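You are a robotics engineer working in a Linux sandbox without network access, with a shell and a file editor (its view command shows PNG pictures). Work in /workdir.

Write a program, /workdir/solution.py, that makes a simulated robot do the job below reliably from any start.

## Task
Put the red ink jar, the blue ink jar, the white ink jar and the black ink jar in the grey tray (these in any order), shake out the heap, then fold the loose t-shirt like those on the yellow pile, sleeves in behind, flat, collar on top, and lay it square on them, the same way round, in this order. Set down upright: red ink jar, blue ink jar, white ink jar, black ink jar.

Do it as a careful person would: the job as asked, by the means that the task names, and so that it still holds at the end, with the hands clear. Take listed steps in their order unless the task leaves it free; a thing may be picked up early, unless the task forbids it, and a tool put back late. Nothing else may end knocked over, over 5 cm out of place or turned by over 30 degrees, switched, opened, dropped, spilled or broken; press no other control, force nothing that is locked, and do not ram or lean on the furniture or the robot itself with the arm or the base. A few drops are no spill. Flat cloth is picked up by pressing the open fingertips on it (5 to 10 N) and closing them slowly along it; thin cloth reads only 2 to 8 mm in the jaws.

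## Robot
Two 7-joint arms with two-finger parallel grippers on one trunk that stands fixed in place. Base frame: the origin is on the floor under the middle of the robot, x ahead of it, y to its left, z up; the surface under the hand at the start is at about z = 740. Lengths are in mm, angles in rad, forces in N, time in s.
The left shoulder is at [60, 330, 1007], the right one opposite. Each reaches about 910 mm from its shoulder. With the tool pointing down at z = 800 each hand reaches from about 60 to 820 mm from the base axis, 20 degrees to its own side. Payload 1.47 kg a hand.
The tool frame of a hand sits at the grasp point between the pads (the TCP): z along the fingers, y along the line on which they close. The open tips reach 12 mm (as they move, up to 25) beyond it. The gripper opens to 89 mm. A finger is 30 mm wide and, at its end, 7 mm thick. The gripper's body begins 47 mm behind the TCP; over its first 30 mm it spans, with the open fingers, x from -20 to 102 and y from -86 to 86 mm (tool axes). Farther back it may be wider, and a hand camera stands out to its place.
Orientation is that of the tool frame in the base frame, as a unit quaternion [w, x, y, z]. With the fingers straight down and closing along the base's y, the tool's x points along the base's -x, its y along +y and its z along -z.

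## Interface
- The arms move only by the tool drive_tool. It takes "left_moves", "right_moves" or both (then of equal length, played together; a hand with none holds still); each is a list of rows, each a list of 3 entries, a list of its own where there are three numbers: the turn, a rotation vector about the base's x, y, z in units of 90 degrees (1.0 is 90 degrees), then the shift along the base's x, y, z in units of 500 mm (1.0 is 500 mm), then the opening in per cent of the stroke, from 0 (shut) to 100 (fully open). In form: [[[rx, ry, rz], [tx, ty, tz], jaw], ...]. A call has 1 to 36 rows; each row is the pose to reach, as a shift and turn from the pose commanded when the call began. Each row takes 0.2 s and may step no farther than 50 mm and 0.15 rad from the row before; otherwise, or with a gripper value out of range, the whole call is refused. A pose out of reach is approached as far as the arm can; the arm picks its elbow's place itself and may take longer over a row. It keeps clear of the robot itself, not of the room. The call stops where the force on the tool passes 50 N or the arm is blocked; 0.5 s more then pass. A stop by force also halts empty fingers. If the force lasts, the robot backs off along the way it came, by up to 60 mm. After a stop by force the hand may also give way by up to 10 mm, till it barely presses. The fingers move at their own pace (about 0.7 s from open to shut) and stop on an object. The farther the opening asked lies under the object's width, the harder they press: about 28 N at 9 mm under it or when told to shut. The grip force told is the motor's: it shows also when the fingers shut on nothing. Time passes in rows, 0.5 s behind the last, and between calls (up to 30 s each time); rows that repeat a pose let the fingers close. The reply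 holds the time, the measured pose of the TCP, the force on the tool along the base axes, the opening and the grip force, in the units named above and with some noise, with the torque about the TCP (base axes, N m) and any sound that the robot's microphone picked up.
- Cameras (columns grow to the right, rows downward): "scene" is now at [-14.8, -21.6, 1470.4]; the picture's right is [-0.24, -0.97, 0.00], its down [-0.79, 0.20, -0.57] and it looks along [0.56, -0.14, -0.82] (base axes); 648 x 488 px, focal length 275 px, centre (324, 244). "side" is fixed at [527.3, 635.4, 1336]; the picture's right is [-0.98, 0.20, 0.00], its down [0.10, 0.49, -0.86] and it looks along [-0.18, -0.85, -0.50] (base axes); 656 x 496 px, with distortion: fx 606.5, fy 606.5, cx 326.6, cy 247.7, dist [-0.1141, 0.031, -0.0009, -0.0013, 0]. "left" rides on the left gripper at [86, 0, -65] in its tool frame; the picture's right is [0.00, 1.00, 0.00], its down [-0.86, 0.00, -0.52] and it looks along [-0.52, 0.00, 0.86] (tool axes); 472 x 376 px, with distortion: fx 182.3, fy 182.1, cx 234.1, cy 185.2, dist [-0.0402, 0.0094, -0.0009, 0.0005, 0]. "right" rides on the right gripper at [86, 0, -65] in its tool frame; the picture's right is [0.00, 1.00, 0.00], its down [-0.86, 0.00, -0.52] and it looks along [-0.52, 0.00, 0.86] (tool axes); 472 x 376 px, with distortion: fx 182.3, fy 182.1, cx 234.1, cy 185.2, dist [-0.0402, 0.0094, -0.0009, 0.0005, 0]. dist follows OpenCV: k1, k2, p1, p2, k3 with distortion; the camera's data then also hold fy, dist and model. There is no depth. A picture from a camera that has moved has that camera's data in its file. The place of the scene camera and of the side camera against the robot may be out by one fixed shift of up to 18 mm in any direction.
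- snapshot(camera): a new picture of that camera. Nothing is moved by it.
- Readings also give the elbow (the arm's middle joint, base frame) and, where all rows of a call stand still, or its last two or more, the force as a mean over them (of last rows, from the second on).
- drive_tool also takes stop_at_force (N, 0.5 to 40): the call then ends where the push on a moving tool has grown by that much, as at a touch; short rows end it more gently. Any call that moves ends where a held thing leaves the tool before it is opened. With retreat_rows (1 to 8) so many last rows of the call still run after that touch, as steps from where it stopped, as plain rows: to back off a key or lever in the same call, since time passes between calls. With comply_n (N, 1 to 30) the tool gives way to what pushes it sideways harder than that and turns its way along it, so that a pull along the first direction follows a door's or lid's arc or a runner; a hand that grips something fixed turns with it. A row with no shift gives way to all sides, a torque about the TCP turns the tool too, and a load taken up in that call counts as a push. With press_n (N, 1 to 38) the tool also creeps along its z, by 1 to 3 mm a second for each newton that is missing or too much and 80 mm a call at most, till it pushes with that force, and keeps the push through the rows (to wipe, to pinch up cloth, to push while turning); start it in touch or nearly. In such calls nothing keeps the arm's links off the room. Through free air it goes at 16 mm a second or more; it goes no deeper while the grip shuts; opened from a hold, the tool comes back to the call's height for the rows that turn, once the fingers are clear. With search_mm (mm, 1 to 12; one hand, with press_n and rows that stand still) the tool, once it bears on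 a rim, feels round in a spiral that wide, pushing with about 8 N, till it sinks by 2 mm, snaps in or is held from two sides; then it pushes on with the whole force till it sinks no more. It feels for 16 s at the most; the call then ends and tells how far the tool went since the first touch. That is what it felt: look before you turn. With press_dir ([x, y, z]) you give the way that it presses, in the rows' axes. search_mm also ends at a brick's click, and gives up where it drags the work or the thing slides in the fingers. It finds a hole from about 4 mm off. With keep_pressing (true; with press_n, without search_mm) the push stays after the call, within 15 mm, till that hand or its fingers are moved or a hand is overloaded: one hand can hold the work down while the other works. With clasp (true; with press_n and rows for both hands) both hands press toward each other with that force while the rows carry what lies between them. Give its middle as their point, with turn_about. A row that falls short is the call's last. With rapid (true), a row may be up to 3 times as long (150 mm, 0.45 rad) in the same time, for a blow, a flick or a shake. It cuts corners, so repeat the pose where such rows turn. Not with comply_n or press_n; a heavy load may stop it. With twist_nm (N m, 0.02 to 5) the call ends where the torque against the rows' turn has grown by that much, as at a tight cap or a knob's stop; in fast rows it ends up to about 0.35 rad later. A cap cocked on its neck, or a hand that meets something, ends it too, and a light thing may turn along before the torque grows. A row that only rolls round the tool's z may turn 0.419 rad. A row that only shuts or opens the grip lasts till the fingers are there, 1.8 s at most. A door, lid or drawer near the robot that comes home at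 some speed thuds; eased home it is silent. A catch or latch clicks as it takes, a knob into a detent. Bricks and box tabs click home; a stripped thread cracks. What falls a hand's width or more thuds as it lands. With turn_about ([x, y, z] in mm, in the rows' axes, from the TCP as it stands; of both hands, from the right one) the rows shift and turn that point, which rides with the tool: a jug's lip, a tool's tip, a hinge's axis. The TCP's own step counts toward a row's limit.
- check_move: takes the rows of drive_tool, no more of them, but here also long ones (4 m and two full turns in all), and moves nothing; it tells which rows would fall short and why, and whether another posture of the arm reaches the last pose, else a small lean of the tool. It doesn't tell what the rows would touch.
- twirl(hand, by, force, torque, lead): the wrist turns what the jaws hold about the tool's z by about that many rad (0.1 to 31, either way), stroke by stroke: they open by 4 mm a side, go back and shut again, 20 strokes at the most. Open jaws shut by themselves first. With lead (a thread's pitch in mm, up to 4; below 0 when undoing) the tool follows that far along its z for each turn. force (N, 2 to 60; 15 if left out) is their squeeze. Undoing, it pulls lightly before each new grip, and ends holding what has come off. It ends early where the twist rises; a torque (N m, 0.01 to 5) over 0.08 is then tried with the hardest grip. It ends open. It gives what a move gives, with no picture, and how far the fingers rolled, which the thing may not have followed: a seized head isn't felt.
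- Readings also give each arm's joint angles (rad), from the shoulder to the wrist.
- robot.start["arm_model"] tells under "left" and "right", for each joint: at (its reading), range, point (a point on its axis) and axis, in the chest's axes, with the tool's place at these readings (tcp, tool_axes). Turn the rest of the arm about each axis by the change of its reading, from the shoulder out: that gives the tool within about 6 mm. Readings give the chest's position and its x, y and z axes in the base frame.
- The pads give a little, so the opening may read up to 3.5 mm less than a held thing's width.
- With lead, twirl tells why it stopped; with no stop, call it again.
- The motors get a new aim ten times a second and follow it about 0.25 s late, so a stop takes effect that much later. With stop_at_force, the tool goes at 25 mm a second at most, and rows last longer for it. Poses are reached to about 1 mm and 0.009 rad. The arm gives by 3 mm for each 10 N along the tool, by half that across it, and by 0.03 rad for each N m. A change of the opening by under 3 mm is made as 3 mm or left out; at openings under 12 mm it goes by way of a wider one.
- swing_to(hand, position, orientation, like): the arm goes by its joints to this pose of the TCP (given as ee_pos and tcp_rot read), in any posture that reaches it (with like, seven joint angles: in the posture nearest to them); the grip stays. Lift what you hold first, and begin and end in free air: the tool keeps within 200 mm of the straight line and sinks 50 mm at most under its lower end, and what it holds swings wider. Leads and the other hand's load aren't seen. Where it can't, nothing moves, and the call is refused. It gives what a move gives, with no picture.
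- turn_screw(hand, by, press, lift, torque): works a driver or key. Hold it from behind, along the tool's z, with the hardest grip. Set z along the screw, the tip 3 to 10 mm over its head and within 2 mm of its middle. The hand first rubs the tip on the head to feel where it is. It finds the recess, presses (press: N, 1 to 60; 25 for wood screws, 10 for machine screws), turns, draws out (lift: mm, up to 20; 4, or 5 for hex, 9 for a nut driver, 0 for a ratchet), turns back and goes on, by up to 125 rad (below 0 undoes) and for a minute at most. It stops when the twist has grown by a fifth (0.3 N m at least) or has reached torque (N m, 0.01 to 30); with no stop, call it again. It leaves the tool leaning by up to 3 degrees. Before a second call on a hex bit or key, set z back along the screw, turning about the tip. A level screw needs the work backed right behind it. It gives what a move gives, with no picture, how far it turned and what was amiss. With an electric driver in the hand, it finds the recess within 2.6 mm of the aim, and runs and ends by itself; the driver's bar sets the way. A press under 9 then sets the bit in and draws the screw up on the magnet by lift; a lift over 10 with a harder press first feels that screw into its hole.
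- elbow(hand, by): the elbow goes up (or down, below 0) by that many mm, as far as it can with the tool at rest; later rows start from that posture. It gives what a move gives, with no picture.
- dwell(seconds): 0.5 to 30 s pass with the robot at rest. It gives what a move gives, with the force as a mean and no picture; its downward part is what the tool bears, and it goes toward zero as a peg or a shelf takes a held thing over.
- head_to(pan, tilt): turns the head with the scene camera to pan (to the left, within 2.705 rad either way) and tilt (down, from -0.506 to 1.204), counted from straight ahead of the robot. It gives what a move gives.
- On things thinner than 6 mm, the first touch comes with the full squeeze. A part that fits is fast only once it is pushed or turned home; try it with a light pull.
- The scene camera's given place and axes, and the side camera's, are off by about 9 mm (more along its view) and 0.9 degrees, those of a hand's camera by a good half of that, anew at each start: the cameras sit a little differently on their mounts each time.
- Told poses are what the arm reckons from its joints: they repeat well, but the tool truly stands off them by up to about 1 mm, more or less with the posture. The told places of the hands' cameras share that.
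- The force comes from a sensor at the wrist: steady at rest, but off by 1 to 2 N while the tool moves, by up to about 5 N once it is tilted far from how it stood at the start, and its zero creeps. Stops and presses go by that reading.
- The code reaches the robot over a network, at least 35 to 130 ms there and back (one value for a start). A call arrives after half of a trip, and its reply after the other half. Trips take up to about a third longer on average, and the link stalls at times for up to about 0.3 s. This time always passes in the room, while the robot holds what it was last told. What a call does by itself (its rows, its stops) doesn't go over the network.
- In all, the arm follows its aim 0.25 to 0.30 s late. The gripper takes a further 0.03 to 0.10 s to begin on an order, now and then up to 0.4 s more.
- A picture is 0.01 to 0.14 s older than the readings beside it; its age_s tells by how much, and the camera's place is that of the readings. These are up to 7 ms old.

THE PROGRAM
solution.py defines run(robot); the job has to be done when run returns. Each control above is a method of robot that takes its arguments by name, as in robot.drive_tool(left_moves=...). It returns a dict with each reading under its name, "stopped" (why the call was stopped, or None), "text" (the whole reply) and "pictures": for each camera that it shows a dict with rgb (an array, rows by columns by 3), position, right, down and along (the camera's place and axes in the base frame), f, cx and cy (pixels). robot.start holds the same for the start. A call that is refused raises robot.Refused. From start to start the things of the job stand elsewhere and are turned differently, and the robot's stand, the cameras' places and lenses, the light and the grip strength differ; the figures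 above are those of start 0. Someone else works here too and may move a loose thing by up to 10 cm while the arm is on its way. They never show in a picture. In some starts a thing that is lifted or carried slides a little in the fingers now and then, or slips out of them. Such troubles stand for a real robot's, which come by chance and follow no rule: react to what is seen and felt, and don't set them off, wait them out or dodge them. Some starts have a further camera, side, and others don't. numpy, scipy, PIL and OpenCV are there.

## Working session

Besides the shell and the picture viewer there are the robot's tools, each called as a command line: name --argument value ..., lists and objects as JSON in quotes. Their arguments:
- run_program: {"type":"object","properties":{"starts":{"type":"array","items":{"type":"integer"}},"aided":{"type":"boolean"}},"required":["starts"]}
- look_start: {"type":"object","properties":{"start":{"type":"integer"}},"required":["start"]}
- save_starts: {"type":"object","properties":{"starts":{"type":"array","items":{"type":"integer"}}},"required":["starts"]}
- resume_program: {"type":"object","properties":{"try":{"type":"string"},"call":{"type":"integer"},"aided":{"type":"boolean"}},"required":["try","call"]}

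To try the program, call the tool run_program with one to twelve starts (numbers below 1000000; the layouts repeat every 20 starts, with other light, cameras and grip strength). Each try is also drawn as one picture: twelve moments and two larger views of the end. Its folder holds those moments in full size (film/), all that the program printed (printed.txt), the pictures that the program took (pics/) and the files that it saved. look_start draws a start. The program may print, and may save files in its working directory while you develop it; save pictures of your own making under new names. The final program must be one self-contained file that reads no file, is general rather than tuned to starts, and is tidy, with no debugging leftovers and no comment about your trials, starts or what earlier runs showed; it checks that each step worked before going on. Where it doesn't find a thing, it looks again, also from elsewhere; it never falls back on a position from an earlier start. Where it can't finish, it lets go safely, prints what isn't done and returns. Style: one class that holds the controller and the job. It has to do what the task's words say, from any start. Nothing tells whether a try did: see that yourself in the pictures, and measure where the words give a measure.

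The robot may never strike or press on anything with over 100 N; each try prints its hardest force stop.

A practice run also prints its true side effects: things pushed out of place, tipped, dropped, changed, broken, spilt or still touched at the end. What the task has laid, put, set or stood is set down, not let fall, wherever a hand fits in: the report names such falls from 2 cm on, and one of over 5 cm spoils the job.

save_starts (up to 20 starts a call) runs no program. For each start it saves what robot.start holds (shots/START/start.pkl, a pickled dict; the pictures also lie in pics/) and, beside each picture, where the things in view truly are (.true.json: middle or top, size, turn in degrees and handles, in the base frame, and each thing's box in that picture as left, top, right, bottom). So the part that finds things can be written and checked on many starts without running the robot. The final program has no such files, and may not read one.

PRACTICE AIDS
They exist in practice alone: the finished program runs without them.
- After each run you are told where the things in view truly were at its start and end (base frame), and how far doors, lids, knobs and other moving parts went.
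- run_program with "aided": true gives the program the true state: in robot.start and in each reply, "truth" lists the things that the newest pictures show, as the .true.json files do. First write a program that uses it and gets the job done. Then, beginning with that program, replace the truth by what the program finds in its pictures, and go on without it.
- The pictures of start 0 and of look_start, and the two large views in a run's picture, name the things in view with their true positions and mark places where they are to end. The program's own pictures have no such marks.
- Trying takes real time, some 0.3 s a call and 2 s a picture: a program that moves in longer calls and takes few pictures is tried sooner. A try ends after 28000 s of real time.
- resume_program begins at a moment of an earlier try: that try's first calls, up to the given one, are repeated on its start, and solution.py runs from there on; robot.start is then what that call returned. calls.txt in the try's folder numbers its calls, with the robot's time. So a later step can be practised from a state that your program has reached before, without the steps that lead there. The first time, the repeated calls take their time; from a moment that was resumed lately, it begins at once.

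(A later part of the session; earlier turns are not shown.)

```bash
cd /workdir; grep -h "swing SHORT" runs/022_start*/log.txt | cut -c1-220; echo; grep -h "JAR" runs/022_start*/log.txt | awk '{print $5}' | tr '\n' ' '; echo; grep -h "thick" runs/022_start*/log.txt | sed 's/.*thick//' | tr -d '[]' | awk '{printf "%s:%s/%s/%.0f  ", $1,$4,$5,$6}'; echo; grep -h "SHORT" runs/022_start{84,92}/log.txt | grep -v "touch\|lower_jar\|stretch\|swing\|fold_hem" | sed 's/J\[[^]]*\]//g; s/E\[[^]]*\]//g' | cut -c1-400
```

```text
[557.8 w6036]     swing SHORT l [478, 60, 1189, 180, 11, 0] 3.6 1.9 [101, 299, 1300] [0.4, -0.0, 0.3, 1.5, -0.1, 1.5, 0.6] 
[601.6 w6151]     swing SHORT l [478, 58, 1189, 180, 11, 0] 3.1 1.7 [101, 299, 1300] [0.4, -0.0, 0.3, 1.5, -0.1, 1.5, 0.6] 
[304.1 w2163]     swing SHORT l [478, 77, 1189, 180, 11, 0] 3.7 1.9 [93, 306, 1302] [0.5, -0.0, 0.1, 1.5, -0.1, 1.5, 0.6] 
[306.4 w2404]     swing SHORT l [478, 71, 1189, 180, 11, 0] 3.1 1.9 [96, 304, 1301] [0.5, -0.0, 0.1, 1.5, -0.1, 1.5, 0.6] 
[308.9 w2646]     swing SHORT l [478, 48, 1189, 180, 11, 0] 3.8 1.7 [106, 296, 1299] [0.5, 0.0, 0.1, 1.4, -0.1, 1.5, 0.7] 
[335.2 w3018]     swing SHORT l [478, 48, 1189, 180, 11, 0] 3.2 1.8 [106, 295, 1299] [0.6, 0.0, 0.1, 1.4, -0.1, 1.5, 0.6] 
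[518.8 w5374]     swing SHORT l [478, 59, 1189, 180, 11, 0] 3.6 1.7 [101, 299, 1300] [0.4, -0.0, 0.3, 1.5, -0.1, 1.5, 0.6] 
[443.4 w5324]     swing SHORT l [478, 80, 1189, 180, 11, 0] 3.8 2.5 [91, 306, 1302] [0.4, -0.0, 0.2, 1.5, -0.1, 1.5, 0.6] 
[794.6 w8965]     swing SHORT l [478, 80, 1189, 180, 11, 0] 3.2 1.6 [89, 306, 1302] [0.3, -0.1, 0.3, 1.5, -0.1, 1.5, 0.6] 
[604.8 w6535]     swing SHORT r [470, -250, 1000, 180, 0, 0] 3.4 2.4 [53, -322, 1304] [0.0, -0.2, 0.2, 2.2, 0.0, 1.2, 0.2] 
[285.0 w1912]     swing SHORT l [478, 59, 1189, 180, 11, 0] 3.1 1.8 [101, 300, 1300] [0.4, -0.0, 0.2, 1.5, -0.1, 1.5, 0.6] 

4.2 3.9 3.8 4.2 3.7 3.8 4.0 4.0 4.5 3.6 4.3 32.8 4.1 4.2 3.8 7.0 4.3 4.3 3.9 6.1 4.4 4.1 4.3 3.8 4.5 3.9 3.7 3.2 3.7 4.6 4.1 3.7 4.2 4.8 5.4 4.5 4.5 4.2 4.2 4.4 4.0 4.6 4.2 4.8 4.2 4.6 3.9 4.4 4.5 
0.88:37./38.5/40  1.0:40./41.5/43  0.89:41.5/43./44  1.0:34./35.5/36  0.94:35.5/37./38  0.99:41.5/43./43  0.94:49./50.5/54  1.0:34./35.5/36  0.97:41.5/43./43  0.97:34./35.5/37  1.0:40./41.5/41  0.88:38.5/40./42  1.0:35.5/37./37  0.92:44.5/44.5/48  1.0:37./38.5/39  0.64:10./10./2  1.0:35.5/37./38  0.97:34./34./35  0.74:37./38.5/37  0.99:37./38.5/39  0.89:38.5/38.5/40  1.0:40./41.5/41  0.91:34./34./38  1.0:41.5/41.5/42  0.95:35.5/38.5/39  0.98:35.5/35.5/38  1.0:38.5/38.5/40  0.89:41.5/43./43  1.0:38.5/38.5/40  0.79:37./37./38  1.0:37./37./37  0.97:37./38.5/41  1.0:43./44.5/46  0.82:40./40./43  1.0:38.5/38.5/39  0.76:43./46./60  1.0:43./43./42  0.97:44.5/52./55  0.99:37./38.5/37  0.8:44.5/46./46  1.0:40./40./39  0.95:35.5/37./36  1.0:37./37./37  0.97:49./50.5/55  1.0:43./46./48  1.0:37./38.5/40  1.0:37./37./40  0.98:40./41.5/46  1.0:43./43./44  
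[764.9 w8667]     pinch<take_edge SHORT | L [423, 272, 796, 204, -2, 0] F[1.2, 0.5, -0.2] o44.6 g0.1   want [424, 273, 780, 205, 0, 0] | R [584, -78, 797, 204, -1, -1] F[0.4, -0.8, 2.8] o45.7 g0.8   want [584, -75, 781, 205, 0, 0] stopped in row 4 (right hand): the force on the tool passed its limit at 50 N (the readings are from after the 
[775.4 w8700]     pinch<take_edge SHORT | L [402, 257, 781, 209, 0, 0] F[1.2, 0.4, -0.1] o45.4 g0.0   want [402, 257, 780, 209, 0, 0] | R [596, -77, 793, 209, 1, 0] F[2.9, -4.7, 13.6] o47.2 g5.3   want [589, -76, 781, 209, 0, 0]  time_s: 775.4 left_ee_pos: [401.9, 257.4, 780.7] left_tcp_rot: [-0.001, 0.968, 0.253, -0.001] left_ft_force: [1.2, 0.4, -0.1] left_ft_torque: [-0.07, 0.16, 0.01] left_ope
[776.9 w8715]     let_go<pinch SHORT | L [401, 258, 847, 209, 0, 0] F[0.9, 0.2, -0.3] o29.9 g0.1   want [402, 257, 847, 209, 0, 0] | R [589, -76, 848, 209, 0, 0] F[0.2, -0.4, -0.1] o29.9 g0.2   want [596, -77, 859, 209, 1, 0] stopped in row 4 (right hand): the held thing left the tool; the commanded pose is now the measured one 
[804.1 w8872]     pinch<take_edge SHORT | L [436, 219, 781, 228, 0, 0] F[0.9, 0.2, 0.0] o45.4 g0.1   want [436, 220, 780, 228, 0, 0] | R [600, 81, 792, 228, 1, 0] F[1.6, 0.5, 6.2] o45.7 g0.2   want [597, 75, 781, 228, 0, 0]  time_s: 804.1 left_ee_pos: [436.1, 218.9, 781.3] left_tcp_rot: [-0.001, 0.913, 0.408, -0.002] left_ft_force: [0.9, 0.2, 0.0] left_ft_torque: [-0.03, 0.13, 0.02] left_opening: 
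[806.3 w8886]     let_go<pinch SHORT | L [435, 219, 847, 228, 0, 0] F[0.7, 0.4, -0.5] o29.9 g0.0   want [436, 219, 848, 228, 0, 0] | R [597, 75, 846, 228, 0, 0] F[0.2, -0.1, -0.1] o30.2 g0.0   want [600, 81, 859, 228, 1, 0]  time_s: 806.3 left_ee_pos: [435.3, 219.4, 846.7] left_tcp_rot: [0.0, 0.913, 0.408, 0.0] left_ft_force: [0.7, 0.4, -0.5] left_ft_torque: [-0.08, 0.13, 0.0] left_opening: 29.9 l
[888.0 w9704]     pinch<take_edge SHORT | L [649, 178, 777, 259, 0, 0] F[0.7, 0.4, -0.9] o36.0 g0.0   want [649, 177, 778, 260, 0, 0] | R [604, -66, 791, 260, 0, 0] F[-4.0, 1.6, 14.5] o38.2 g4.1   want [604, -71, 778, 260, 0, 0]  time_s: 888.0 left_ee_pos: [649.2, 177.9, 777.3] left_tcp_rot: [-0.001, 0.769, 0.639, -0.001] left_ft_force: [0.7, 0.4, -0.9] left_ft_torque: [-0.08, 0.12, 0.02] left_ope
[891.5 w9718]     travel<look_from SHORT | L [649, 177, 899, 259, 0, 0] F[0.7, 0.2, -0.4] o29.9 g0.1   want [649, 178, 899, 259, 0, 0] | R [603, -71, 886, 259, 0, 0] F[0.0, 0.0, -0.2] o29.9 g0.1   want [604, -66, 900, 260, 0, 0]  time_s: 891.5 left_ee_pos: [649.1, 177.1, 898.6] left_tcp_rot: [-0.001, 0.769, 0.639, -0.001] left_ft_force: [0.7, 0.2, -0.4] left_ft_torque: [-0.03, 0.12, 0.01] left_ope
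[478.1 w4802]     pinch<take_edge SHORT | L [341, 243, 789, 209, -2, 0] F[0.2, -0.2, 0.5] o45.1 g0.0   want [345, 242, 780, 209, 0, 0] | R [557, -142, 792, 209, -1, -1] F[1.0, 1.3, -0.1] o44.4 g0.0   want [557, -142, 781, 209, 0, 0] stopped in row 4 (right hand): the force on the tool passed its limit at 50 N (the readings are from after the 
```

```bash
cd /workdir; ls; ls src dev old; wc -l src/*; cat dev/params.py; cat dev/final.py; cat dev/build.sh
```

```text
__pycache__
dev
old
pics
runs
shots
solution.py
src
start0
dev:
base0.py
base1.py
build.sh
cam.py
ed.py
ev.py
exp.py
fin.py
final.py
hemset.py
hf.py
ho.py
hook.py
kin.py
kmock.py
lg.py
lg.sh
m1.png
m2.png
mock.py
mont.py
params.py
pk.py
r1.py
res.py
rv.py
seq.py
sq2.py
st.py
stages.py
sv.py
t1.py
t2.py
t22.py
t3.py
t_hem.py
t_hem2.py
t_jars.py
t_mock.py
t_pol.py
t_same.py
t_st.py
t_st2.py
t_st3.py
t_swap.py
t_wall.py
tab.py
view.py
x.py

old:
final_017.py
src009
src010
src012
src013
src014
src015
src016
src017

src:
a_head.py
b_vision.py
c_jars.py
d_pile.py
e_shake.py
f_fold.py
  255 src/a_head.py
  186 src/b_vision.py
  171 src/c_jars.py
   71 src/d_pile.py
  347 src/e_shake.py
  217 src/f_fold.py
 1247 total

A = dict(v='A', H=1, longer=17)
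B = dict(v='B', H=1, longer=17, rslant=0, l0=15, l1=20, most=50, ph=4)
C = dict(v='C', H=1, longer=17, l0=38, l1=30, short=0, most=14)
D = dict(v='D', H=0, longer=20, short=5)
PARAMS = {0: dict(A, again=C), 1: dict(B, again=D), 2: dict(C, again=A), 5: dict(D, again=B),
          8: dict(A, again=B), 10: dict(B, again=C), 12: dict(C, again=D), 15: dict(D, again=A),
          4: dict(A, again=D), 6: dict(B, again=A), 9: dict(C, again=B), 11: dict(D, again=C)}
"""build the clean solution.py"""
import re,glob,sys
t=''.join(open(f).read() for f in sorted(glob.glob('/workdir/src/[a-f]_*.py'))+['/workdir/dev/x.py'])
t=''.join(l for l in t.splitlines(True) if not l.lstrip().startswith('self.log('))
t=re.sub(r"self\.P\.get\('\w+', ([^()]*?)\)",r'\1',t)
t=t.rstrip()+'\n\n\ndef run(robot):\n    Job(robot).run()\n'
assert 'self.P' not in t and 'self.log' not in t
open(sys.argv[1] if len(sys.argv)>1 else '/workdir/solution.py','w').write(t); compile(t,'s','exec')
for i,l in enumerate(t.splitlines(),1):
    if len(l)>120: print(i,len(l),l.strip())
print(len(t.splitlines()),'lines')
cd /workdir; cat src/[a-f]_*.py dev/x.py dev/params.py dev/hook.py > solution.py; python -m py_compile solution.py
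```

```bash
cd /workdir; cat src/f_fold.py
```

```text
    # ------------------------------------------------------------------- folding

    def arc(self, hand, grasp, end, lean, rise, rows):
        """Poses that carry pinched cloth over a fold, low enough to leave it slack."""
        start, yaw, first_lean, _ = grasp
        peak = 0.375 * np.linalg.norm(end - start)
        poses = []
        for part in np.arange(1, rows + 1) / rows:
            done = (part + np.sin(np.pi * part / 2) ** 2) / 2
            poses.append(self.tips_at(hand, start + (end - start) * done, peak * np.sin(np.pi * part) + rise * part,
                                      yaw, first_lean + (lean - first_lean) * done))
        return poses

    def side_fold(self, hand, frame, side, reach, station, crease, lean=0.0, dodge=0.0):
        """A grasp at a side of the shirt, leaning toward the hem, and the arc that folds it in about a crease.
        As the arc begins, the hand also leans by `dodge` to the left, which takes its wrist to the right."""
        outward, ahead = side * frame["across"], -frame["along"]
        grasp = self.edge_grasp(hand, self.place(frame, side * reach, station), outward, 180, lean=ahead * lean)
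        spot, yaw, first_lean, _ = grasp
        end = spot - outward * 2 * (reach - BITE - crease)
        last_lean = self.reach_lean(hand, end - 30 * outward, lean=ahead * lean, line=ahead)
        rise = 7 if hand == "left" else 12
        return grasp, self.arc(hand, (spot, yaw, first_lean + [0, dodge], outward), end, last_lean, rise, 8)

    def fold_side(self, shirt, frame, side, deeper):
        """Fold one side in: the right hand takes it at the sleeve's seam and makes room, then the left one takes
        the hem's corner.  Both grasps lie deeper in by some mm."""
        stations, _, reach = self.sides(shirt, frame, 15, SHOULDER_STATION, side)
        outward, crease = side * frame["across"], self.pile["width"] / 2
        at_sleeve = min(np.median(reach[np.abs(stations - SLEEVE_SEAM[1]) < 16]), SLEEVE_SEAM[0])
        at_hem = np.median(reach[stations < 40])
        seam, seam_arc = self.side_fold("right", frame, side, at_sleeve - deeper, SLEEVE_SEAM[1], crease - 4,
                                        dodge=16 * (side > 0))
        corner, corner_arc = self.side_fold("left", frame, side, at_hem - deeper, 18 + deeper, crease + 3, lean=22)
        self.travel(left=self.rest_pose("left") + [0, 110 * (side + 1), 0, 0, 0, 0, 0])
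        if not self.pinch({"right": seam}, jaw=30):
            return False
        self.move({"right": seam_arc[1:2]})
        self.move({"left": [self.tips_at("left", corner[0], 150, *corner[1:3], 36)]}, FAST)
        if not self.pinch({"left": corner}):
            self.move({"right": [seam_arc[0], self.tips_at("right", seam[0], 8, *seam[1:3])]})
            self.let_go({"right": outward}, 20, back=0)
            return False
        self.move({"left": corner_arc, "right": seam_arc[1:2] + seam_arc[1:]})
        self.let_go(dict.fromkeys(HANDS, -outward))
        return True

    def refit(self, shirt, frame, side):
        """The frame again, from the hem and a side that is still open."""
        stations, _, reach = self.sides(shirt, frame, 25, 200, side)
        frame = self.centred(frame, stations, side * (reach - frame["half"]), half=frame["half"])
        return dict(frame, origin=self.place(frame, 0, np.median(self.ends(shirt, frame, 0, 130, side)[1])))

    def strip_frame(self, shirt, frame):
        """The frame of the strip that is left when both sides are folded in."""
        stations, low, high = self.sides(shirt, frame, 20, 380)
        self.log('  strip', low[::12].round().tolist(), high[::12].round().tolist())
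        frame = self.centred(frame, stations, (low + high) / 2, half=np.median(high - low) / 2)
        _, hem, collar = self.ends(shirt, frame, -70, 70)
        hem, collar = np.median(hem), np.percentile(collar, 85)
        return dict(frame, origin=self.place(frame, 0, hem), length=collar - hem)

    def fold_in_half(self, shirt, frame, deeper):
        """Carry the strip's collar over to its hem, so that the part with the collar is as long as the pile."""
        outward, bite = frame["along"], 28 + deeper
        crease = frame["length"] - self.pile["length"] - self.P.get('longer', 24)
        grasps, paths = {}, {}
        for hand in HANDS:
            across = SIDE[hand] * max(frame["half"] - 22, 64)
            edge = np.median(self.ends(shirt, frame, across - 10, across + 10)[2])
            grasps[hand] = self.edge_grasp(hand, self.place(frame, across, edge), outward, 180 + 90 * SIDE[hand], bite)
            end = self.place(frame, across, 2 * crease - edge + bite)
            lean = self.reach_lean(hand, end - 30 * outward, lean=-25 * outward, line=outward)
            paths[hand] = self.arc(hand, grasps[hand], end, lean, 12, 12)
        if not self.pinch(grasps, jaw=bite + 20, height=1):
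            return False
        self.move(paths)
        self.let_go(dict.fromkeys(HANDS, -outward), 35)
        return True

    def fold_hem_over(self, shirt, frame, deeper):
        """Carry the strip's hem over to its collar, so that the part with the collar is as long as the pile.
        The hands take the hem's corners aslant, which lets them lean away from the shoulders."""
        along, bite = frame["along"], self.P.get('hbite', 26) + deeper
        crease = frame["length"] - self.pile["length"] - self.P.get('longer', 20)
        grasps, paths = {}, {}
        for hand in HANDS:
            across = SIDE[hand] * max(frame["half"] - 12, 74)
            edge = np.median(self.ends(shirt, frame, across - 15, across + 15)[1])
            outward = self.heading(self.bearing(-along) + SIDE[hand] * self.P.get('slant', 22))
            grasps[hand] = self.edge_grasp(hand, self.place(frame, across, edge), outward, 180 + 90 * SIDE[hand], bite)
            spot = grasps[hand][0]
            end = spot + along * 2 * (crease - (spot - frame["origin"]) @ along)
            paths[hand] = self.arc(hand, grasps[hand], end, -self.P.get('hlean', 25) * along, self.P.get('hrise', 20), 12)
        if not self.pinch(grasps, jaw=bite + 20, height=1):
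            return False
        self.move(paths)
        self.let_go(dict.fromkeys(HANDS, along), 35)
        return True

    def thickness(self, centre, base):
        """How high a folded shirt stands over the z on which it lies: at each place, the level
        at which three pictures from different sides agree best."""
        pictures = [self.look_from("left", self.viewpoint("left", centre + (25, side * 80), base - self.table["left"] + 260,
                                                          lean=(12, -10 * side))) for side in (-1, 0, 1)]
        levels, discord = np.arange(10, 76, 1.5), []
        for level in levels:
            views = [self.top_view(picture, base + level, centre, 66)[0] for picture in pictures]
            details = [view - cv2.GaussianBlur(view, (0, 0), 6) for view in views]
            discord.append(cv2.GaussianBlur(np.var(details, 0).sum(-1), (0, 0), 5))
        sure = np.min(discord, 0) < 0.3 * np.mean(discord, 0)
        self.log('  thick', sure.mean().round(2), sure.any() and np.percentile(levels[np.argmin(discord, 0)[sure]], [50, 90, 97, 100]), self.tr()['top_z'] - base)
        return np.percentile(levels[np.argmin(discord, 0)[sure]], 97) if sure.any() else 0.0

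    def misfit(self, packet):
        """How far a folded shirt is from the pile's size, from a rectangle or from having its print in the middle,
        as a share of what is allowed."""
        axes = np.array([packet["ahead"], self.left_of(packet["ahead"])])
        size = np.array([packet["length"], packet["width"]])
        beyond = (np.abs((packet["outline"] - packet["centre"]) @ axes.T) - size / 2).max()
        aside = self.shows_print(packet) and ((packet["red"].mean(0) + packet["blue"].mean(0)) / 2 - packet["centre"]) @ axes[1]
        self.log('  misfit', round(beyond), round(packet['width']), round(packet['length']), round(aside))
        return max(*np.abs(size - [self.pile["length"], self.pile["width"]]) / 25, beyond / 15, abs(aside) / 22)

    def look_at_packet(self, ahead):
        """The folded shirt in the lane if it is neat, with its print on top and its collar ahead; else None."""
        shirt = self.look_at_shirt(15)
        if shirt is None or self.print_side(shirt, self.left_of(ahead)) < (ahead[0] > 0):
            return None
        packet = dict(shirt, **self.rectangle(shirt, self.rectangle(shirt, ahead)["ahead"]))
        self.log('half', self.brief(packet), self.tr())
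        self.thickness(packet["centre"], self.table["left"])
        return packet if self.misfit(packet) < 1 else None

    def fold(self, shirt, frame):
        """Fold both sides onto the back and then the collar over; returns the folded shirt if it is neat."""
        for side in (-1, 1):
            for deeper in (0, 6, 12):
                folded = self.fold_side(shirt, frame, side, deeper)
                shirt = self.look_at_shirt(5)
                if shirt is None:
                    return None
                if folded:
                    break
                frame = self.refit(shirt, frame, side)
            frame = self.refit(shirt, frame, 1) if side < 0 else self.strip_frame(shirt, frame)
            reach = self.sides(shirt, frame, 15, SHOULDER_STATION, side)[2]
            self.log('side', side, folded, reach[::9].round().tolist(), self.brief(frame), self.tr())
            if np.abs(reach - self.pile["width"] / 2).max() > 25:
                return None
        return self.halve(shirt, frame)

    def halve(self, shirt, frame):
        for deeper in (0, 8, 16):
            if self.P.get('H', 1) and self.fold_hem_over(shirt, frame, deeper):
                return self.look_at_packet(frame["along"])
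            if not self.P.get('H', 1) and self.fold_in_half(shirt, frame, deeper):
                return self.look_at_packet(-frame["along"])
            shirt = self.look_at_shirt(5)
            if shirt is None:
                break
            frame = self.strip_frame(shirt, frame)
        return None

    # --------------------------------------------------------- laying on the pile

    def longest_draw(self, corner, ahead, hang, height):
        """How far ahead of a corner of the pile the right hand gets at a height, up to nearly the shirt's hang."""
        lean = self.P.get('l0', 22) * ahead + self.P.get('rslant', 22) * self.left_of(ahead)
        for draw in np.arange(hang - self.P.get('short', 15), hang / 2, -5):
            xy = corner + ahead * draw
            if self.reaches("right", xy, height, self.reach_lean("right", xy, height, lean, most=self.P.get('most', 25))):
                return draw
        return hang / 2

    def lay_on_pile(self, packet):
        """Hang the folded shirt from the corners of its fold and draw it onto the pile, collar first.
        The right hand has to slant to reach the pile; it does so from the start, so as not to twist the cloth."""
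        ahead, bite, half = packet["ahead"], self.P.get('cbite', 28), max(packet["width"] / 2 - 20, 64)
        slant, l0, l1 = self.P.get('rslant', 22), self.P.get('l0', 22), self.P.get('l1', 25)
        fold, turn = packet["centre"] - ahead * packet["length"] / 2, self.bearing(ahead * np.sign(ahead[0]))
        line = self.heading(turn + 90)
        grasps = {hand: self.edge_grasp(hand, fold + SIDE[hand] * half * line, -ahead, 180 + 90 * SIDE[hand], bite,
                                        (hand == "right") * slant * line) for hand in HANDS}
        self.travel()
        if not self.take_edge(grasps, turn, jaw=bite + 22, height=self.P.get('ph', 3), over=80):
            return False
        hang, top = packet["length"] - bite, self.pile["top"] - self.table["left"]
        high = hang + top + 25
        stages = [self.holding(fold + ahead * (bite + hang * self.P.get('peel', 0.4) * part), high * part, half, turn, l0 * part, slant)
                  for part in (0.1, 0.3, 0.65, 1)]
        ahead, turn = self.pile["ahead"], self.bearing(self.pile["ahead"])
        near = self.pile["centre"] - ahead * (packet["length"] / 2 - bite + 8)
        draw = self.longest_draw(near - self.left_of(ahead) * half, ahead, hang, hang + top)
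        self.log('  run', round(draw), round(hang))
        if not self.sweep(stages + [self.holding(near + ahead * draw, high, half, turn, l0, slant)] * self.P.get('wait', 6)):
            self.set_down()
            return False
        self.sweep([self.holding(near + ahead * min(draw, hang * (1 - part)),
                                 top + 5 + hang * (1 - part) + 10 * np.sin(np.pi * part), half, turn, l0 + (l1 - l0) * part, slant)
                    for part in np.arange(0, 11) / 10])
        self.let_go(dict.fromkeys(HANDS, -ahead), 30, back=15)
        return True

    def lies_on_pile(self):
        """Whether the shirt shows its print on the pile, the same way round, with the edges of both together."""
        top = self.folded_shirt(self.pile["centre"], self.pile["top"] + 12)
        self.log('laid', self.brief(top), self.tr(), self.tr('folded yellow t-shirt'))
        return (top is not None and self.misfit(top) < 1 and top["ahead"] @ self.pile["ahead"] > np.cos(np.radians(10))
                and np.linalg.norm(top["centre"] - self.pile["centre"]) < 15)

    def take_off_pile(self):
        """Bring whatever lies loose on the pile back to the lane, by its collar or else by its middle."""
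        height = self.pile["top"] - self.table["left"] + 2
        for ahead in (self.pile["length"] / 2 - 20, 0):
            if self.draw_out(self.pile["centre"] + ahead * self.pile["ahead"], height):
                return
```

```bash
cd /workdir; cat src/a_head.py; cat dev/x.py; cat dev/hook.py
```

```text
"""Put four ink jars in the tray, shake out a t-shirt, fold it and lay it on the pile.

Lengths are in mm and angles in degrees, in the robot's base frame.  A pose is the
array [x, y, z, yaw, lean_x, lean_y, jaw]: the TCP, the turn about the vertical (at 180
the fingers close along y and the camera is on the far side), how far the fingers lean
from straight down toward +x and +y, and the opening.
"""
import cv2
import numpy as np
from scipy.optimize import least_squares
from scipy.spatial.transform import Rotation

STEPS = ("put the ink jars in the tray", "shake out the heap", "fold the t-shirt", "lay it square on the pile")

HANDS = ("left", "right")
SIDE = {"left": 1, "right": -1}
TABLE_GUESS = 740.0
JAW_OPEN = 89.0
FAST = 140.0
CLEAR = 135.0
PIXEL = 1.5
SHOULDER = (60.0, 330.0, 1007.0)
TIP_TO_WRIST = 272.0
WRIST_OFFSET = 76.0
REACH = 632.0

JAR_COLOURS = ("red", "blue", "white", "black")
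JAR_RADIUS = 21.0
LID_HEIGHT = 60.0
TRAY_HALF = 75.0
TRAY_FLOOR = 13.0
TRAY_RIM = 34.0
SLOT_OFFSET = 35.0

HEM_WIDTH = 318.0
SHIRT_LENGTH = (414.0, 450.0)
SHOULDER_STATION = 375.0
SLEEVE_SEAM = (178.0, 322.0)
BITE = 18.0
END_BITE = 38.0
HEM_INSET = 14.0
HANG_X = 520.0
STRETCH_HEIGHT = 280.0
SHAKE_HEIGHT = 430.0


class Job:
    """The controller of both arms, the perception and the steps of the job."""

    def __init__(self, robot):
        self.robot = robot
        self.state = dict(robot.start)
        self.aim = {hand: self.measured(hand, 0.0, JAW_OPEN) for hand in HANDS}
        self.table = dict.fromkeys(HANDS, TABLE_GUESS)
        self.mount = {hand: np.zeros(6) for hand in HANDS}
        self.grey = {}
        self.grip_yaw = dict.fromkeys(HANDS, 180.0)
        self.pile = None
        self.lane = None
        self.lane_edges = None
        self.tray_side = np.zeros((0, 2))
        self.done = 0

    # ------------------------------------------------------------------ geometry

    @staticmethod
    def unit(vector):
        return np.asarray(vector, float) / np.linalg.norm(vector)

    @staticmethod
    def heading(angle):
        return np.array([np.cos(np.radians(angle)), np.sin(np.radians(angle))])

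    @staticmethod
    def bearing(vector):
        return np.degrees(np.arctan2(vector[1], vector[0]))

    @staticmethod
    def left_of(vector):
        return np.array([-vector[1], vector[0]])

    @staticmethod
    def orientation(yaw, lean_x, lean_y):
        lean = Rotation.from_rotvec([lean_y, -lean_x, 0], degrees=True)
        return lean * Rotation.from_euler("yz", [180, yaw], degrees=True)

    @staticmethod
    def tip_length(jaw):
        """How far the fingertips reach beyond the TCP at an opening."""
        return np.interp(jaw, [0, 15, 30, 45, 60, 75, 89], [25.2, 25.7, 25.4, 24.1, 21.4, 17.6, 12.7])

    def yaw_along(self, direction, near):
        """The yaw nearest to `near` at which the fingers close along a direction."""
        return near + (self.bearing(direction) - near + 180) % 180 - 90

    @staticmethod
    def pose(x, y, z, yaw=180.0, lean=(0, 0), jaw=0.0):
        return np.array([x, y, z, yaw, *lean, jaw], float)

    def tips_at(self, hand, xy, height, yaw, lean=(0, 0), jaw=0.0):
        """The pose with the fingertips over xy and their lowest corner at a height over the table."""
        axes = self.orientation(yaw, *lean).as_matrix()
        reach = axes[:, 2] * self.tip_length(jaw)
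        corner = abs(axes[2, 0]) * 13 + abs(axes[2, 1]) * (jaw / 2 + 5)
        return self.pose(*(xy - reach[:2]), self.table[hand] + height + corner - reach[2], yaw, lean, jaw)

    def tips(self, hand):
        """Where a hand's fingertips are: their xy, and their lowest corner's height over the table."""
        aim = self.aim[hand]
        offset = aim[:3] - self.tips_at(hand, np.zeros(2), 0, aim[3], aim[4:6], aim[6])[:3]
        return offset[:2], offset[2]

    @staticmethod
    def shoulder(hand):
        return np.multiply(SHOULDER, [1, SIDE[hand], 1])

    def reaches(self, hand, xy, height, lean):
        """Whether an arm is long enough to put its fingertips at a place with a lean."""
        fingers = self.orientation(0, *lean).apply([0, 0, 1])
        wrist = np.array([*xy, self.table[hand] + height]) - TIP_TO_WRIST * fingers - self.shoulder(hand)
        return np.hypot(wrist @ fingers, np.linalg.norm(np.cross(wrist, fingers)) - WRIST_OFFSET) < REACH

    def reach_lean(self, hand, xy, height=0.0, lean=(0, 0), line=None, most=50):
        """A lean, added to as far as the arm needs it to reach a place: along a line, or away from the shoulder."""
        offset = xy - self.shoulder(hand)[:2]
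        line = self.unit(offset) if line is None else line * np.sign(line @ offset)
        leans = [lean + line * more for more in range(most + 1)]
        return next((each for each in leans if self.reaches(hand, xy, height, each)), leans[-1])

    def reaching(self, hand, xy, height, yaw, lean=(0, 0), jaw=0.0):
        """The pose with the fingertips at a place, leaning more if the arm needs it."""
        return self.tips_at(hand, xy, height, yaw, self.reach_lean(hand, xy, height, lean), jaw)

    def shifted(self, hand, dx=0.0, dy=0.0, dz=0.0, jaw=None):
        pose = self.aim[hand] + [dx, dy, dz, 0, 0, 0, 0]
        if jaw is not None:
            pose[6] = jaw
        return pose

    # -------------------------------------------------------------------- motion

    def measured(self, hand, near_yaw, jaw):
        w, x, y, z = self.state[f"{hand}_tcp_rot"]
        turn = Rotation.from_quat([x, y, z, w])
        fingers = turn.apply([0, 0, 1])
        level = max(np.hypot(*fingers[:2]), 1e-9)
        lean = fingers[:2] / level * np.degrees(np.arctan2(level, -fingers[2]))
        yaw = -(self.orientation(0, *lean).inv() * turn).as_rotvec(degrees=True)[2]
        return self.pose(*self.state[f"{hand}_ee_pos"], near_yaw + (yaw - near_yaw + 180) % 360 - 180, lean, jaw)

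    def move(self, paths, step=45.0, **options):
        """Drive the hands together through their lists of poses; True if they got to the end."""
        rapid = step > 50
        turn_step = 22.0 if rapid else 7.5
        tracks = {hand: [self.aim[hand]] for hand in paths}
        for goals in zip(*paths.values()):
            legs = {hand: goal - tracks[hand][-1] for hand, goal in zip(paths, goals)}
            rows = max(max(np.linalg.norm(leg[:3]) / step, np.linalg.norm(leg[3:6]) / turn_step)
                       for leg in legs.values())
            rows = max(1, int(np.ceil(rows - 1e-6)))
            for hand, leg in legs.items():
                tracks[hand] += list(tracks[hand][-1] + np.outer(np.arange(1, rows + 1) / rows, leg))
        if rapid:
            options["rapid"] = True
        length = len(next(iter(tracks.values())))
        return all(self.play({hand: track[first:first + 36] for hand, track in tracks.items()}, options)
                   for first in range(1, length, 36))

    def play(self, tracks, options):
        moves = {}
        for hand, track in tracks.items():
            undo = self.orientation(*self.aim[hand][3:6]).inv()
            moves[f"{hand}_moves"] = [[((self.orientation(*pose[3:6]) * undo).as_rotvec() / (np.pi / 2)).tolist(),
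                                       ((pose[:3] - self.aim[hand][:3]) / 500).tolist(),
                                       float(np.clip(100 * pose[6] / JAW_OPEN, 0, 100))] for pose in track]
        self.state.update(self.robot.drive_tool(**moves, **options))
        now = {hand: self.measured(hand, (self.aim[hand][3] + track[-1][3]) / 2, track[-1][6])
               for hand, track in tracks.items()}
        arrived = not self.state["stopped"] and all(
            np.linalg.norm(now[hand][:3] - track[-1][:3]) < 13 and np.linalg.norm(now[hand][3:6] - track[-1][3:6]) < 6
            for hand, track in tracks.items())
        for hand, track in tracks.items():
            self.aim[hand] = track[-1].copy() if arrived else now[hand]
        return arrived

    def opening(self, hand):
        return self.state[f"{hand}_opening"]

    def raise_elbows(self):
        """Bring an elbow that has wandered to a side back up, where it is clear of the wall and the other arm."""
        for hand in HANDS:
            aside = self.left_of(self.unit(self.aim[hand][:2] - self.shoulder(hand)[:2]))
            if abs((self.state[f"{hand}_elbow"] - self.shoulder(hand))[:2] @ aside) > 60:
                self.state.update(self.robot.elbow(hand=hand, by=200))

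    def rest_pose(self, hand):
        return self.pose(470, 45 + SIDE[hand] * 295, self.table[hand] + 260, jaw=self.aim[hand][6])

    def raised(self, hand, height):
        """The pose that has a hand's fingertips straight above where they are, at least at a height."""
        (xy, now), aim = self.tips(hand), self.aim[hand]
        return self.reaching(hand, xy, max(height, now), aim[3], aim[4:6], aim[6])

    def posture(self, hand, goal):
        """Joint angles for a pose.  The upper arm points at a far hand; for a near hand, which puts the elbow
        behind the shoulder, it stays straight ahead, so that the elbow does not swing out to the wall."""
        model = self.robot.start["arm_model"][hand]
        offset = goal[:2] - self.shoulder(hand)[:2]
        turn = -SIDE[hand] * np.radians(self.bearing(offset))
        first = np.interp(np.linalg.norm(offset), [400, 520], [min(turn, 0.08), turn])

        def misfit(angles):
            arm, shift = Rotation.identity(), np.array(self.state["chest position"], float)
            for axis, point, change in zip(model["axis"], model["point"], np.r_[first, angles] - model["at"]):
                joint = Rotation.from_rotvec(self.unit(axis) * change)
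                arm, shift = arm * joint, shift + arm.apply(point - joint.apply(point))
            tool = arm * Rotation.from_matrix(np.transpose(model["tool_axes"]))
            return np.r_[(shift + arm.apply(model["tcp"]) - goal[:3]) / 300,
                         (tool * self.orientation(*goal[3:6]).inv()).as_rotvec()]

        guess = [0, turn - first, 2, 0, 1.2, turn + SIDE[hand] * np.radians(goal[3] - 180)]
        return [float(angle) for angle in (first, *least_squares(misfit, guess).x)]

    def swing(self, hand, goal):
        """Take an arm by its joints to a pose."""
        quaternion = np.roll(self.orientation(*goal[3:6]).as_quat(), 1)
        try:
            self.state.update(self.robot.swing_to(hand=hand, position=goal[:3].tolist(),
                                                  orientation=quaternion.tolist(), like=self.posture(hand, goal)))
        except self.robot.Refused:
            return
        now = self.measured(hand, goal[3], self.aim[hand][6])
        self.aim[hand] = np.r_[goal[:6], now[6]] if np.linalg.norm(now[:6] - goal[:6]) < 3 else now

    def travel(self, **goals):
        """Take the hands up clear of the things on the table, and then to their goals or else to rest."""
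        goals = {hand: goals.get(hand, self.rest_pose(hand)) for hand in sorted(HANDS, key=lambda hand: hand in goals)}
        if min(self.tips(hand)[1] for hand in HANDS) < CLEAR - 10:
            self.move({hand: [self.raised(hand, CLEAR)] for hand in HANDS}, FAST)
        for hand, goal in goals.items():
            above = goal + [0, 0, max(0, self.table[hand] + CLEAR + 25 - goal[2]), 0, 0, 0, 0]
            if np.linalg.norm(above[:6] - self.aim[hand][:6]) > 5:
                self.swing(hand, above)
        return self.move({hand: [goal, goal] for hand, goal in goals.items()})

    def touch(self, hand, xy, expected):
        """Feel with the shut fingers for a surface at about a height over the table; its z, or None."""
        if not self.travel(**{hand: self.tips_at(hand, xy, max(expected + 60, 100), 180)}):
            return None
        self.move({hand: [self.tips_at(hand, xy, expected + 22, 180)]}, 20)
        touched = not self.move({hand: [self.shifted(hand, dz=-45)]}, 2, stop_at_force=3)
        z = self.aim[hand][2] - self.tip_length(0) + 0.1 * self.state[f"{hand}_ft_force"][2]
        self.move({hand: [self.shifted(hand, dz=40)]})
        return z if touched else None


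    # ------------------------------------------------------------------- the job

    def put_on_pile(self, packet):
        """Lay the folded shirt on the pile, where that is now; True if it lies there neatly."""
        for _ in range(3):
            self.pile.update(self.folded_shirt(self.pile["centre"], self.pile["top"] - 8) or {})
            if self.lay_on_pile(packet):
                return self.lies_on_pile()
            packet = self.look_at_packet(packet["ahead"])
            if packet is None:
                break
        return False

    def work(self):
        """Take the steps in their order and tick them off; stop at one that cannot be done."""
        self.state.update(self.robot.head_to(pan=0.1, tilt=0.85))
        if not (self.feel_table() and self.put_jars_in_tray()):
            return
        self.done = 1
        self.log('table', True, self.table); self.log('jars', True, self.mount['right'].round(2))
        if not self.measure_pile():
            return
        self.find_lane()
        self.log('pile', True, self.mount['left'].round(2), self.brief(self.pile), self.tr('folded yellow t-shirt')); self.log('lane', self.lane, self.lane_edges)
        self.tidy_shirt()

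    def tidy_shirt(self):
        """Shake the shirt out, fold it and lay it on the pile; begin afresh where the result is not neat."""
        for goes_left in (3, 2, 1, 0):
            opened = self.shake_out()
            self.log('flat', opened and self.brief(opened[1]), self.tr())
            self.done = 2 if opened else 1
            if not opened:
                return
            packet = self.fold(*opened)
            if packet:
                self.done = 4 if self.put_on_pile(packet) else 3
                self.log('DONE', self.done == 4)
                if self.done == 4 or not goes_left:
                    return
                self.take_off_pile()

    def run(self):
        try:
            self.work()
            self.travel()
        except Exception as error:
            print(f"Stopped by {error!r}")
            self.log('ERROR', __import__('traceback').format_exc())
            self.let_go_safely()
        finally:
            if self.done < len(STEPS):
                print("Not done: " + "; ".join(STEPS[self.done:]))

    def let_go_safely(self):
        """Set down whatever the hands hold and take them clear."""
        if self.lane is not None:
            self.set_down()
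        elif self.holds_jar():
            self.lower_jar(self.table["right"] + TRAY_RIM)
            self.move({"right": [self.shifted("right", jaw=58)]})
        self.travel()

import time, traceback
LOG = open('log.txt', 'w')
IDS={(556, -273, 355, -317): 0, (564, -274, 359, -297): 1, (577, -268, 376, -314): 2, (568, -267, 363, -287): 3, (585, -207, 418, -327): 4, (573, -266, 369, -294): 5, (564, -271, 358, -275): 6, (569, -283, 368, -329): 7, (570, -272, 374, -333): 8, (528, -317, 332, -378): 9, (581, -257, 391, -335): 10, (574, -258, 375, -311): 11, (577, -251, 380, -311): 12, (563, -268, 360, -299): 13, (578, -287, 377, -334): 14, (571, -257, 374, -316): 15, (582, -228, 382, -279): 16, (577, -273, 375, -315): 17, (558, -289, 355, -324): 18, (582, -233, 386, -294): 19}
class Dev(Job):
    def __init__(self, robot):
        self.t0 = time.time(); self.truth = {}; self.calls = 0
        super().__init__(robot)
        T = {t['name']: t for t in robot.start.get('truth', [])}
        self.k = None
        if 'grey tray' in T and 'black ink jar' in T:
            p = np.r_[T['grey tray']['centre'][:2], T['black ink jar']['centre'][:2]]
            self.k = min(IDS.items(), key=lambda kv: np.linalg.norm(kv[0] - p))[1]
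        self.P = PARAMS.get(self.k, PARAMS.get('all', {}))
        self.log('P', self.k, self.P)
    def resume(self):
        R = RESUME; self.P = RP; self.log('RESTORED', R); self.log('P', RP)
        if 'arm_model' not in self.robot.start: self.log('no arm model'); self.robot.start['arm_model'] = ARM
        self.table = R['table']; self.mount = {h: np.array(v) for h, v in R['mount'].items()}
        self.pile = {k: np.array(v) for k, v in R['pile'].items()}; self.pile['print'] = np.zeros((4400, 2)); self.lane = R['lane']; self.lane_edges = R['edges']
        self.aim = {h: self.measured(h, 180.0, self.opening(h)) for h in HANDS}
        self.log('pile', self.brief(self.pile)); self.log('lane', self.lane, self.lane_edges)
        getattr(self, 'do_' + WHAT)()
    def side_look(self):
        self.thickness(self.pile['centre'], self.pile['top'])
        self.look_from('right', self.viewpoint('right', self.pile['centre'] + [-20, -300], 130, 260, (6, 72)))
    def do_fold(self):
        shirt = self.look_at_shirt(); frame = self.flat_frame(shirt, self.find_hem(shirt))
        self.log('flat', self.brief(frame), self.tr())
        packet = self.fold(shirt, frame)
        if packet and self.P.get('lay', 1): self.put_on_pile(packet); self.side_look()
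    def do_half(self):
        shirt = self.look_at_shirt(5)
        o = shirt['outline']; far = o[o[:, 0] > o[:, 0].max() - 12].mean(0)
        frame = self.strip_frame(shirt, self.shirt_frame(np.array([far[0], shirt['centre'][1]]), np.array([-1.0, 0])))
        self.log('side 1', self.brief(frame), self.tr())
        packet = self.halve(shirt, frame)
        if packet: self.put_on_pile(packet); self.side_look()
    def sweep(self, stages, step=45.0):
        import sys
        if self.P.get('film') and sys._getframe(1).f_code.co_name == 'lay_on_pile':
            cuts = [0, 2, 3, 4, len(stages)] if len(stages) != 11 else [0, 2, 4, 7, 11]
            for a, b in zip(cuts, cuts[1:]):
                ok = super().sweep(stages[a:b], step); self.robot.snapshot(camera='scene')
                if 'side' in self.robot.start['pictures'] or self.P['film'] > 1: self.robot.snapshot(camera='side')
            return ok
        return super().sweep(stages, step)
    def do_all(self):
        self.tidy_shirt(); self.side_look()
    def tidy_shirt(self):
        P = self.P
        if P.get('dry'): return self.dry_run()
        if P.get('mess'):
            s = self.look_at_shirt(); self.log('AGAIN')
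            xy = s['centre'] + P['mess']
            self.travel(left=self.tips_at('left', xy, 160, 180))
            if self.pinch({'left': (xy, 180, np.zeros(2), np.zeros(2))}, jaw=60, height=P.get('mh', 4), over=140):
                self.move({'left': [self.raised('left', 420)]}); self.set_down()
        super().tidy_shirt(); self.side_look()
        if P.get('again') is not None and self.done == 4:
            self.P = P['again']; self.log('AGAIN', self.P)
            self.take_off_pile(); super().tidy_shirt(); self.side_look()
    def log(self, *a): print(f"[{self.state['time_s']:.1f} w{time.time()-self.t0:.0f}]", *a, file=LOG, flush=True)
    def brief(self, d): return None if d is None else {k: np.round(v, 3 if k in ('ahead','along') else 1).tolist() for k, v in d.items() if k not in ('across','cut','red','blue','print','shade') and np.size(v) <= 2}
    def tr(self, name='yellow t-shirt'):
        t = self.truth.get(name); return t and {k: v for k, v in t.items() if k not in ('name', 'box')}
    def shot(self, what): self.snapshot('scene'); self.snapshot('side'); self.log(what, self.tr())
    def snapshot(self, camera):
        p = super().snapshot(camera)
        for t in self.state.get('truth', []): self.truth[t['name']] = t
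        return p
    def play(self, tracks, options):
        import sys
        if self.dry:
            for h, t in tracks.items():
                for p in t: p[2] = max(p[2], 895)
        ok = super().play(tracks, options)
        f = sys._getframe(1); names = []
        while f and len(names) < 2:
            if f.f_code.co_name not in ('move', '<genexpr>', 'sweep'): names.append(f.f_code.co_name)
            f = f.f_back
        self.watch(names)
        if not ok or names[0] not in ('look_from','travel','touch') or self.dry:
            self.log('   ', '<'.join(names), 'ok' if ok else 'SHORT', *[f"| {h[0].upper()} {self.measured(h, self.aim[h][3], 0)[:6].round().astype(int).tolist()} F{np.round(self.state[h+'_ft_force'],1).tolist()} o{self.state[h+'_opening']} g{self.state[h+'_grip_force']} E{np.round(self.state[h+'_elbow']).astype(int).tolist()}" + (f" J{np.round(self.state[h+'_joint angles'],1).tolist()}" if self.dry or not ok else '') + ('' if ok else f" want {t[-1][:6].round().astype(int).tolist()}") for h, t in tracks.items()], (self.state['stopped'] or '')[:110], '' if ok or self.state['stopped'] else self.state['text'][:200].replace('\n', ' '))
        return ok
    dry = False
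    hard = ''
    def watch(self, where):
        import re
        m = re.search(r'hardest press[^:]*: (\d+)', self.state.get('text', ''))
        if m and m.group(1) != self.hard: self.hard = m.group(1); self.log('    HARD', self.hard, where, [np.round(self.state[h+'_elbow']).tolist() for h in HANDS])
    def swing(self, hand, goal):
        t = self.state['time_s']; super().swing(hand, goal); self.watch('swing')
        err = np.linalg.norm(self.measured(hand, goal[3], 0)[:6] - goal[:6])
        self.log('    swing', 'ok' if err < 3 else 'SHORT', hand[0], goal[:6].round().astype(int).tolist(), round(err, 1), round(self.state['time_s'] - t, 1), np.round(self.state[hand+'_elbow']).astype(int).tolist(), np.round(self.state[hand+'_joint angles'], 1).tolist(), self.state['stopped'] or '')
    def raise_elbows(self):
        b = [np.round(self.state[h+'_elbow']).tolist() for h in HANDS]; t = self.state['time_s']
        super().raise_elbows()
        if self.state['time_s'] != t: self.log('    ELBOW', b, [np.round(self.state[h+'_elbow']).tolist() for h in HANDS], round(self.state['time_s']-t, 1))
    def dry_run(self):
        self.dry = True
        self.holds_cloth = lambda hands: True
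        half=[(160,0),(160,250),(190,262),(240,332),(178,365),(50,421),(0,402)]
        pts=half+[(-u,a) for u,a in half[-2::-1]]
        L = self.lane
        def mk(o,al):
            al=np.array(al,float); ac=np.array([al[1],-al[0]]); Q=np.array([np.array(o)+u*ac+a*al for u,a in pts])
            return {'red':[],'blue':[],'shade':(np.zeros((9,9),np.float32),np.zeros(2)),'outline':np.concatenate([np.linspace(Q[i],Q[(i+1)%len(Q)],int(np.linalg.norm(Q[i]-Q[(i+1)%len(Q)])/1.5),endpoint=False) for i in range(len(Q))])}
        look = lambda: self.look_from("left", self.viewpoint("left", (550, self.lane), 530, lean=(11, 0)))
        mv = self.move
        def move(paths, step=45.0, **o):
            if o.get('stop_at_force') == 2.5: return mv({h: [self.pose(self.aim[h][0], L + SIDE[h]*210, *self.aim[h][2:4])] for h in HANDS})
            return mv(paths, step, **o)
        self.move = move
        self.cloth_pieces = lambda *a: []
        A = lambda *a: np.array(a, float)
        look()
        if self.P['dry'] == 'B':
            self.spread_by_ends(A((470, L+130), (600, L-60)), A(0, -1)); look()
            self.lay_out_by_hem([A(670, 150), A(350, 150)], A(-1, 0)); look()
        else:
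            self.spread_by_ends(A((470, L+130), (600, L-60)), A(0, 1)); look()
            self.lay_out_by_hem([A(690, L-160), A(690, L+160)], A(0, 1)); look()
            self.draw_out(A(600, -100)); look(); self.take_off_pile(); look()
        s=mk((755,L),(-1,0)); f=self.flat_frame(s,Job.find_hem(self,s))
        for side in (-1, 1): self.fold_side(s, f, side, 0); look()
        self.fold_in_half(s, dict(f, half=87), 0); look()
        self.lay_on_pile(dict(centre=A(675, L), ahead=A(1, 0), length=218, width=178)); look()
        self.dry = False
        self.look_from('right', self.viewpoint('right', self.pile['centre'] + [-20, -300], 150, 260, (6, 62)))
        self.travel()
    def find_lids(self, picture, centre, half):
        l = super().find_lids(picture, centre, half)
        self.log('  lids err', {c: (xy - self.truth[c+' ink jar']['centre'][:2]).round().tolist() if c+' ink jar' in self.truth else xy.round().tolist() for c, xy in l.items()})
        return l
    def find_tray(self, picture, centre, half):
        t = super().find_tray(picture, centre, half)
        self.log('  tray', self.brief(t), self.tr('grey tray') and (self.tr('grey tray')['centre'], self.tr('grey tray')['yaw']))
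        return t
    def find_hem(self, shirt):
        h = super().find_hem(shirt)
        self.log('  hem', h and np.round(h).tolist(), self.brief(shirt), self.tr())
        return h
def run(robot):
    try: Dev(robot).resume() if 'RESUME' in globals() else Dev(robot).run()
    except Exception: print(traceback.format_exc()[-900:]); print(traceback.format_exc(), file=LOG, flush=True)
```

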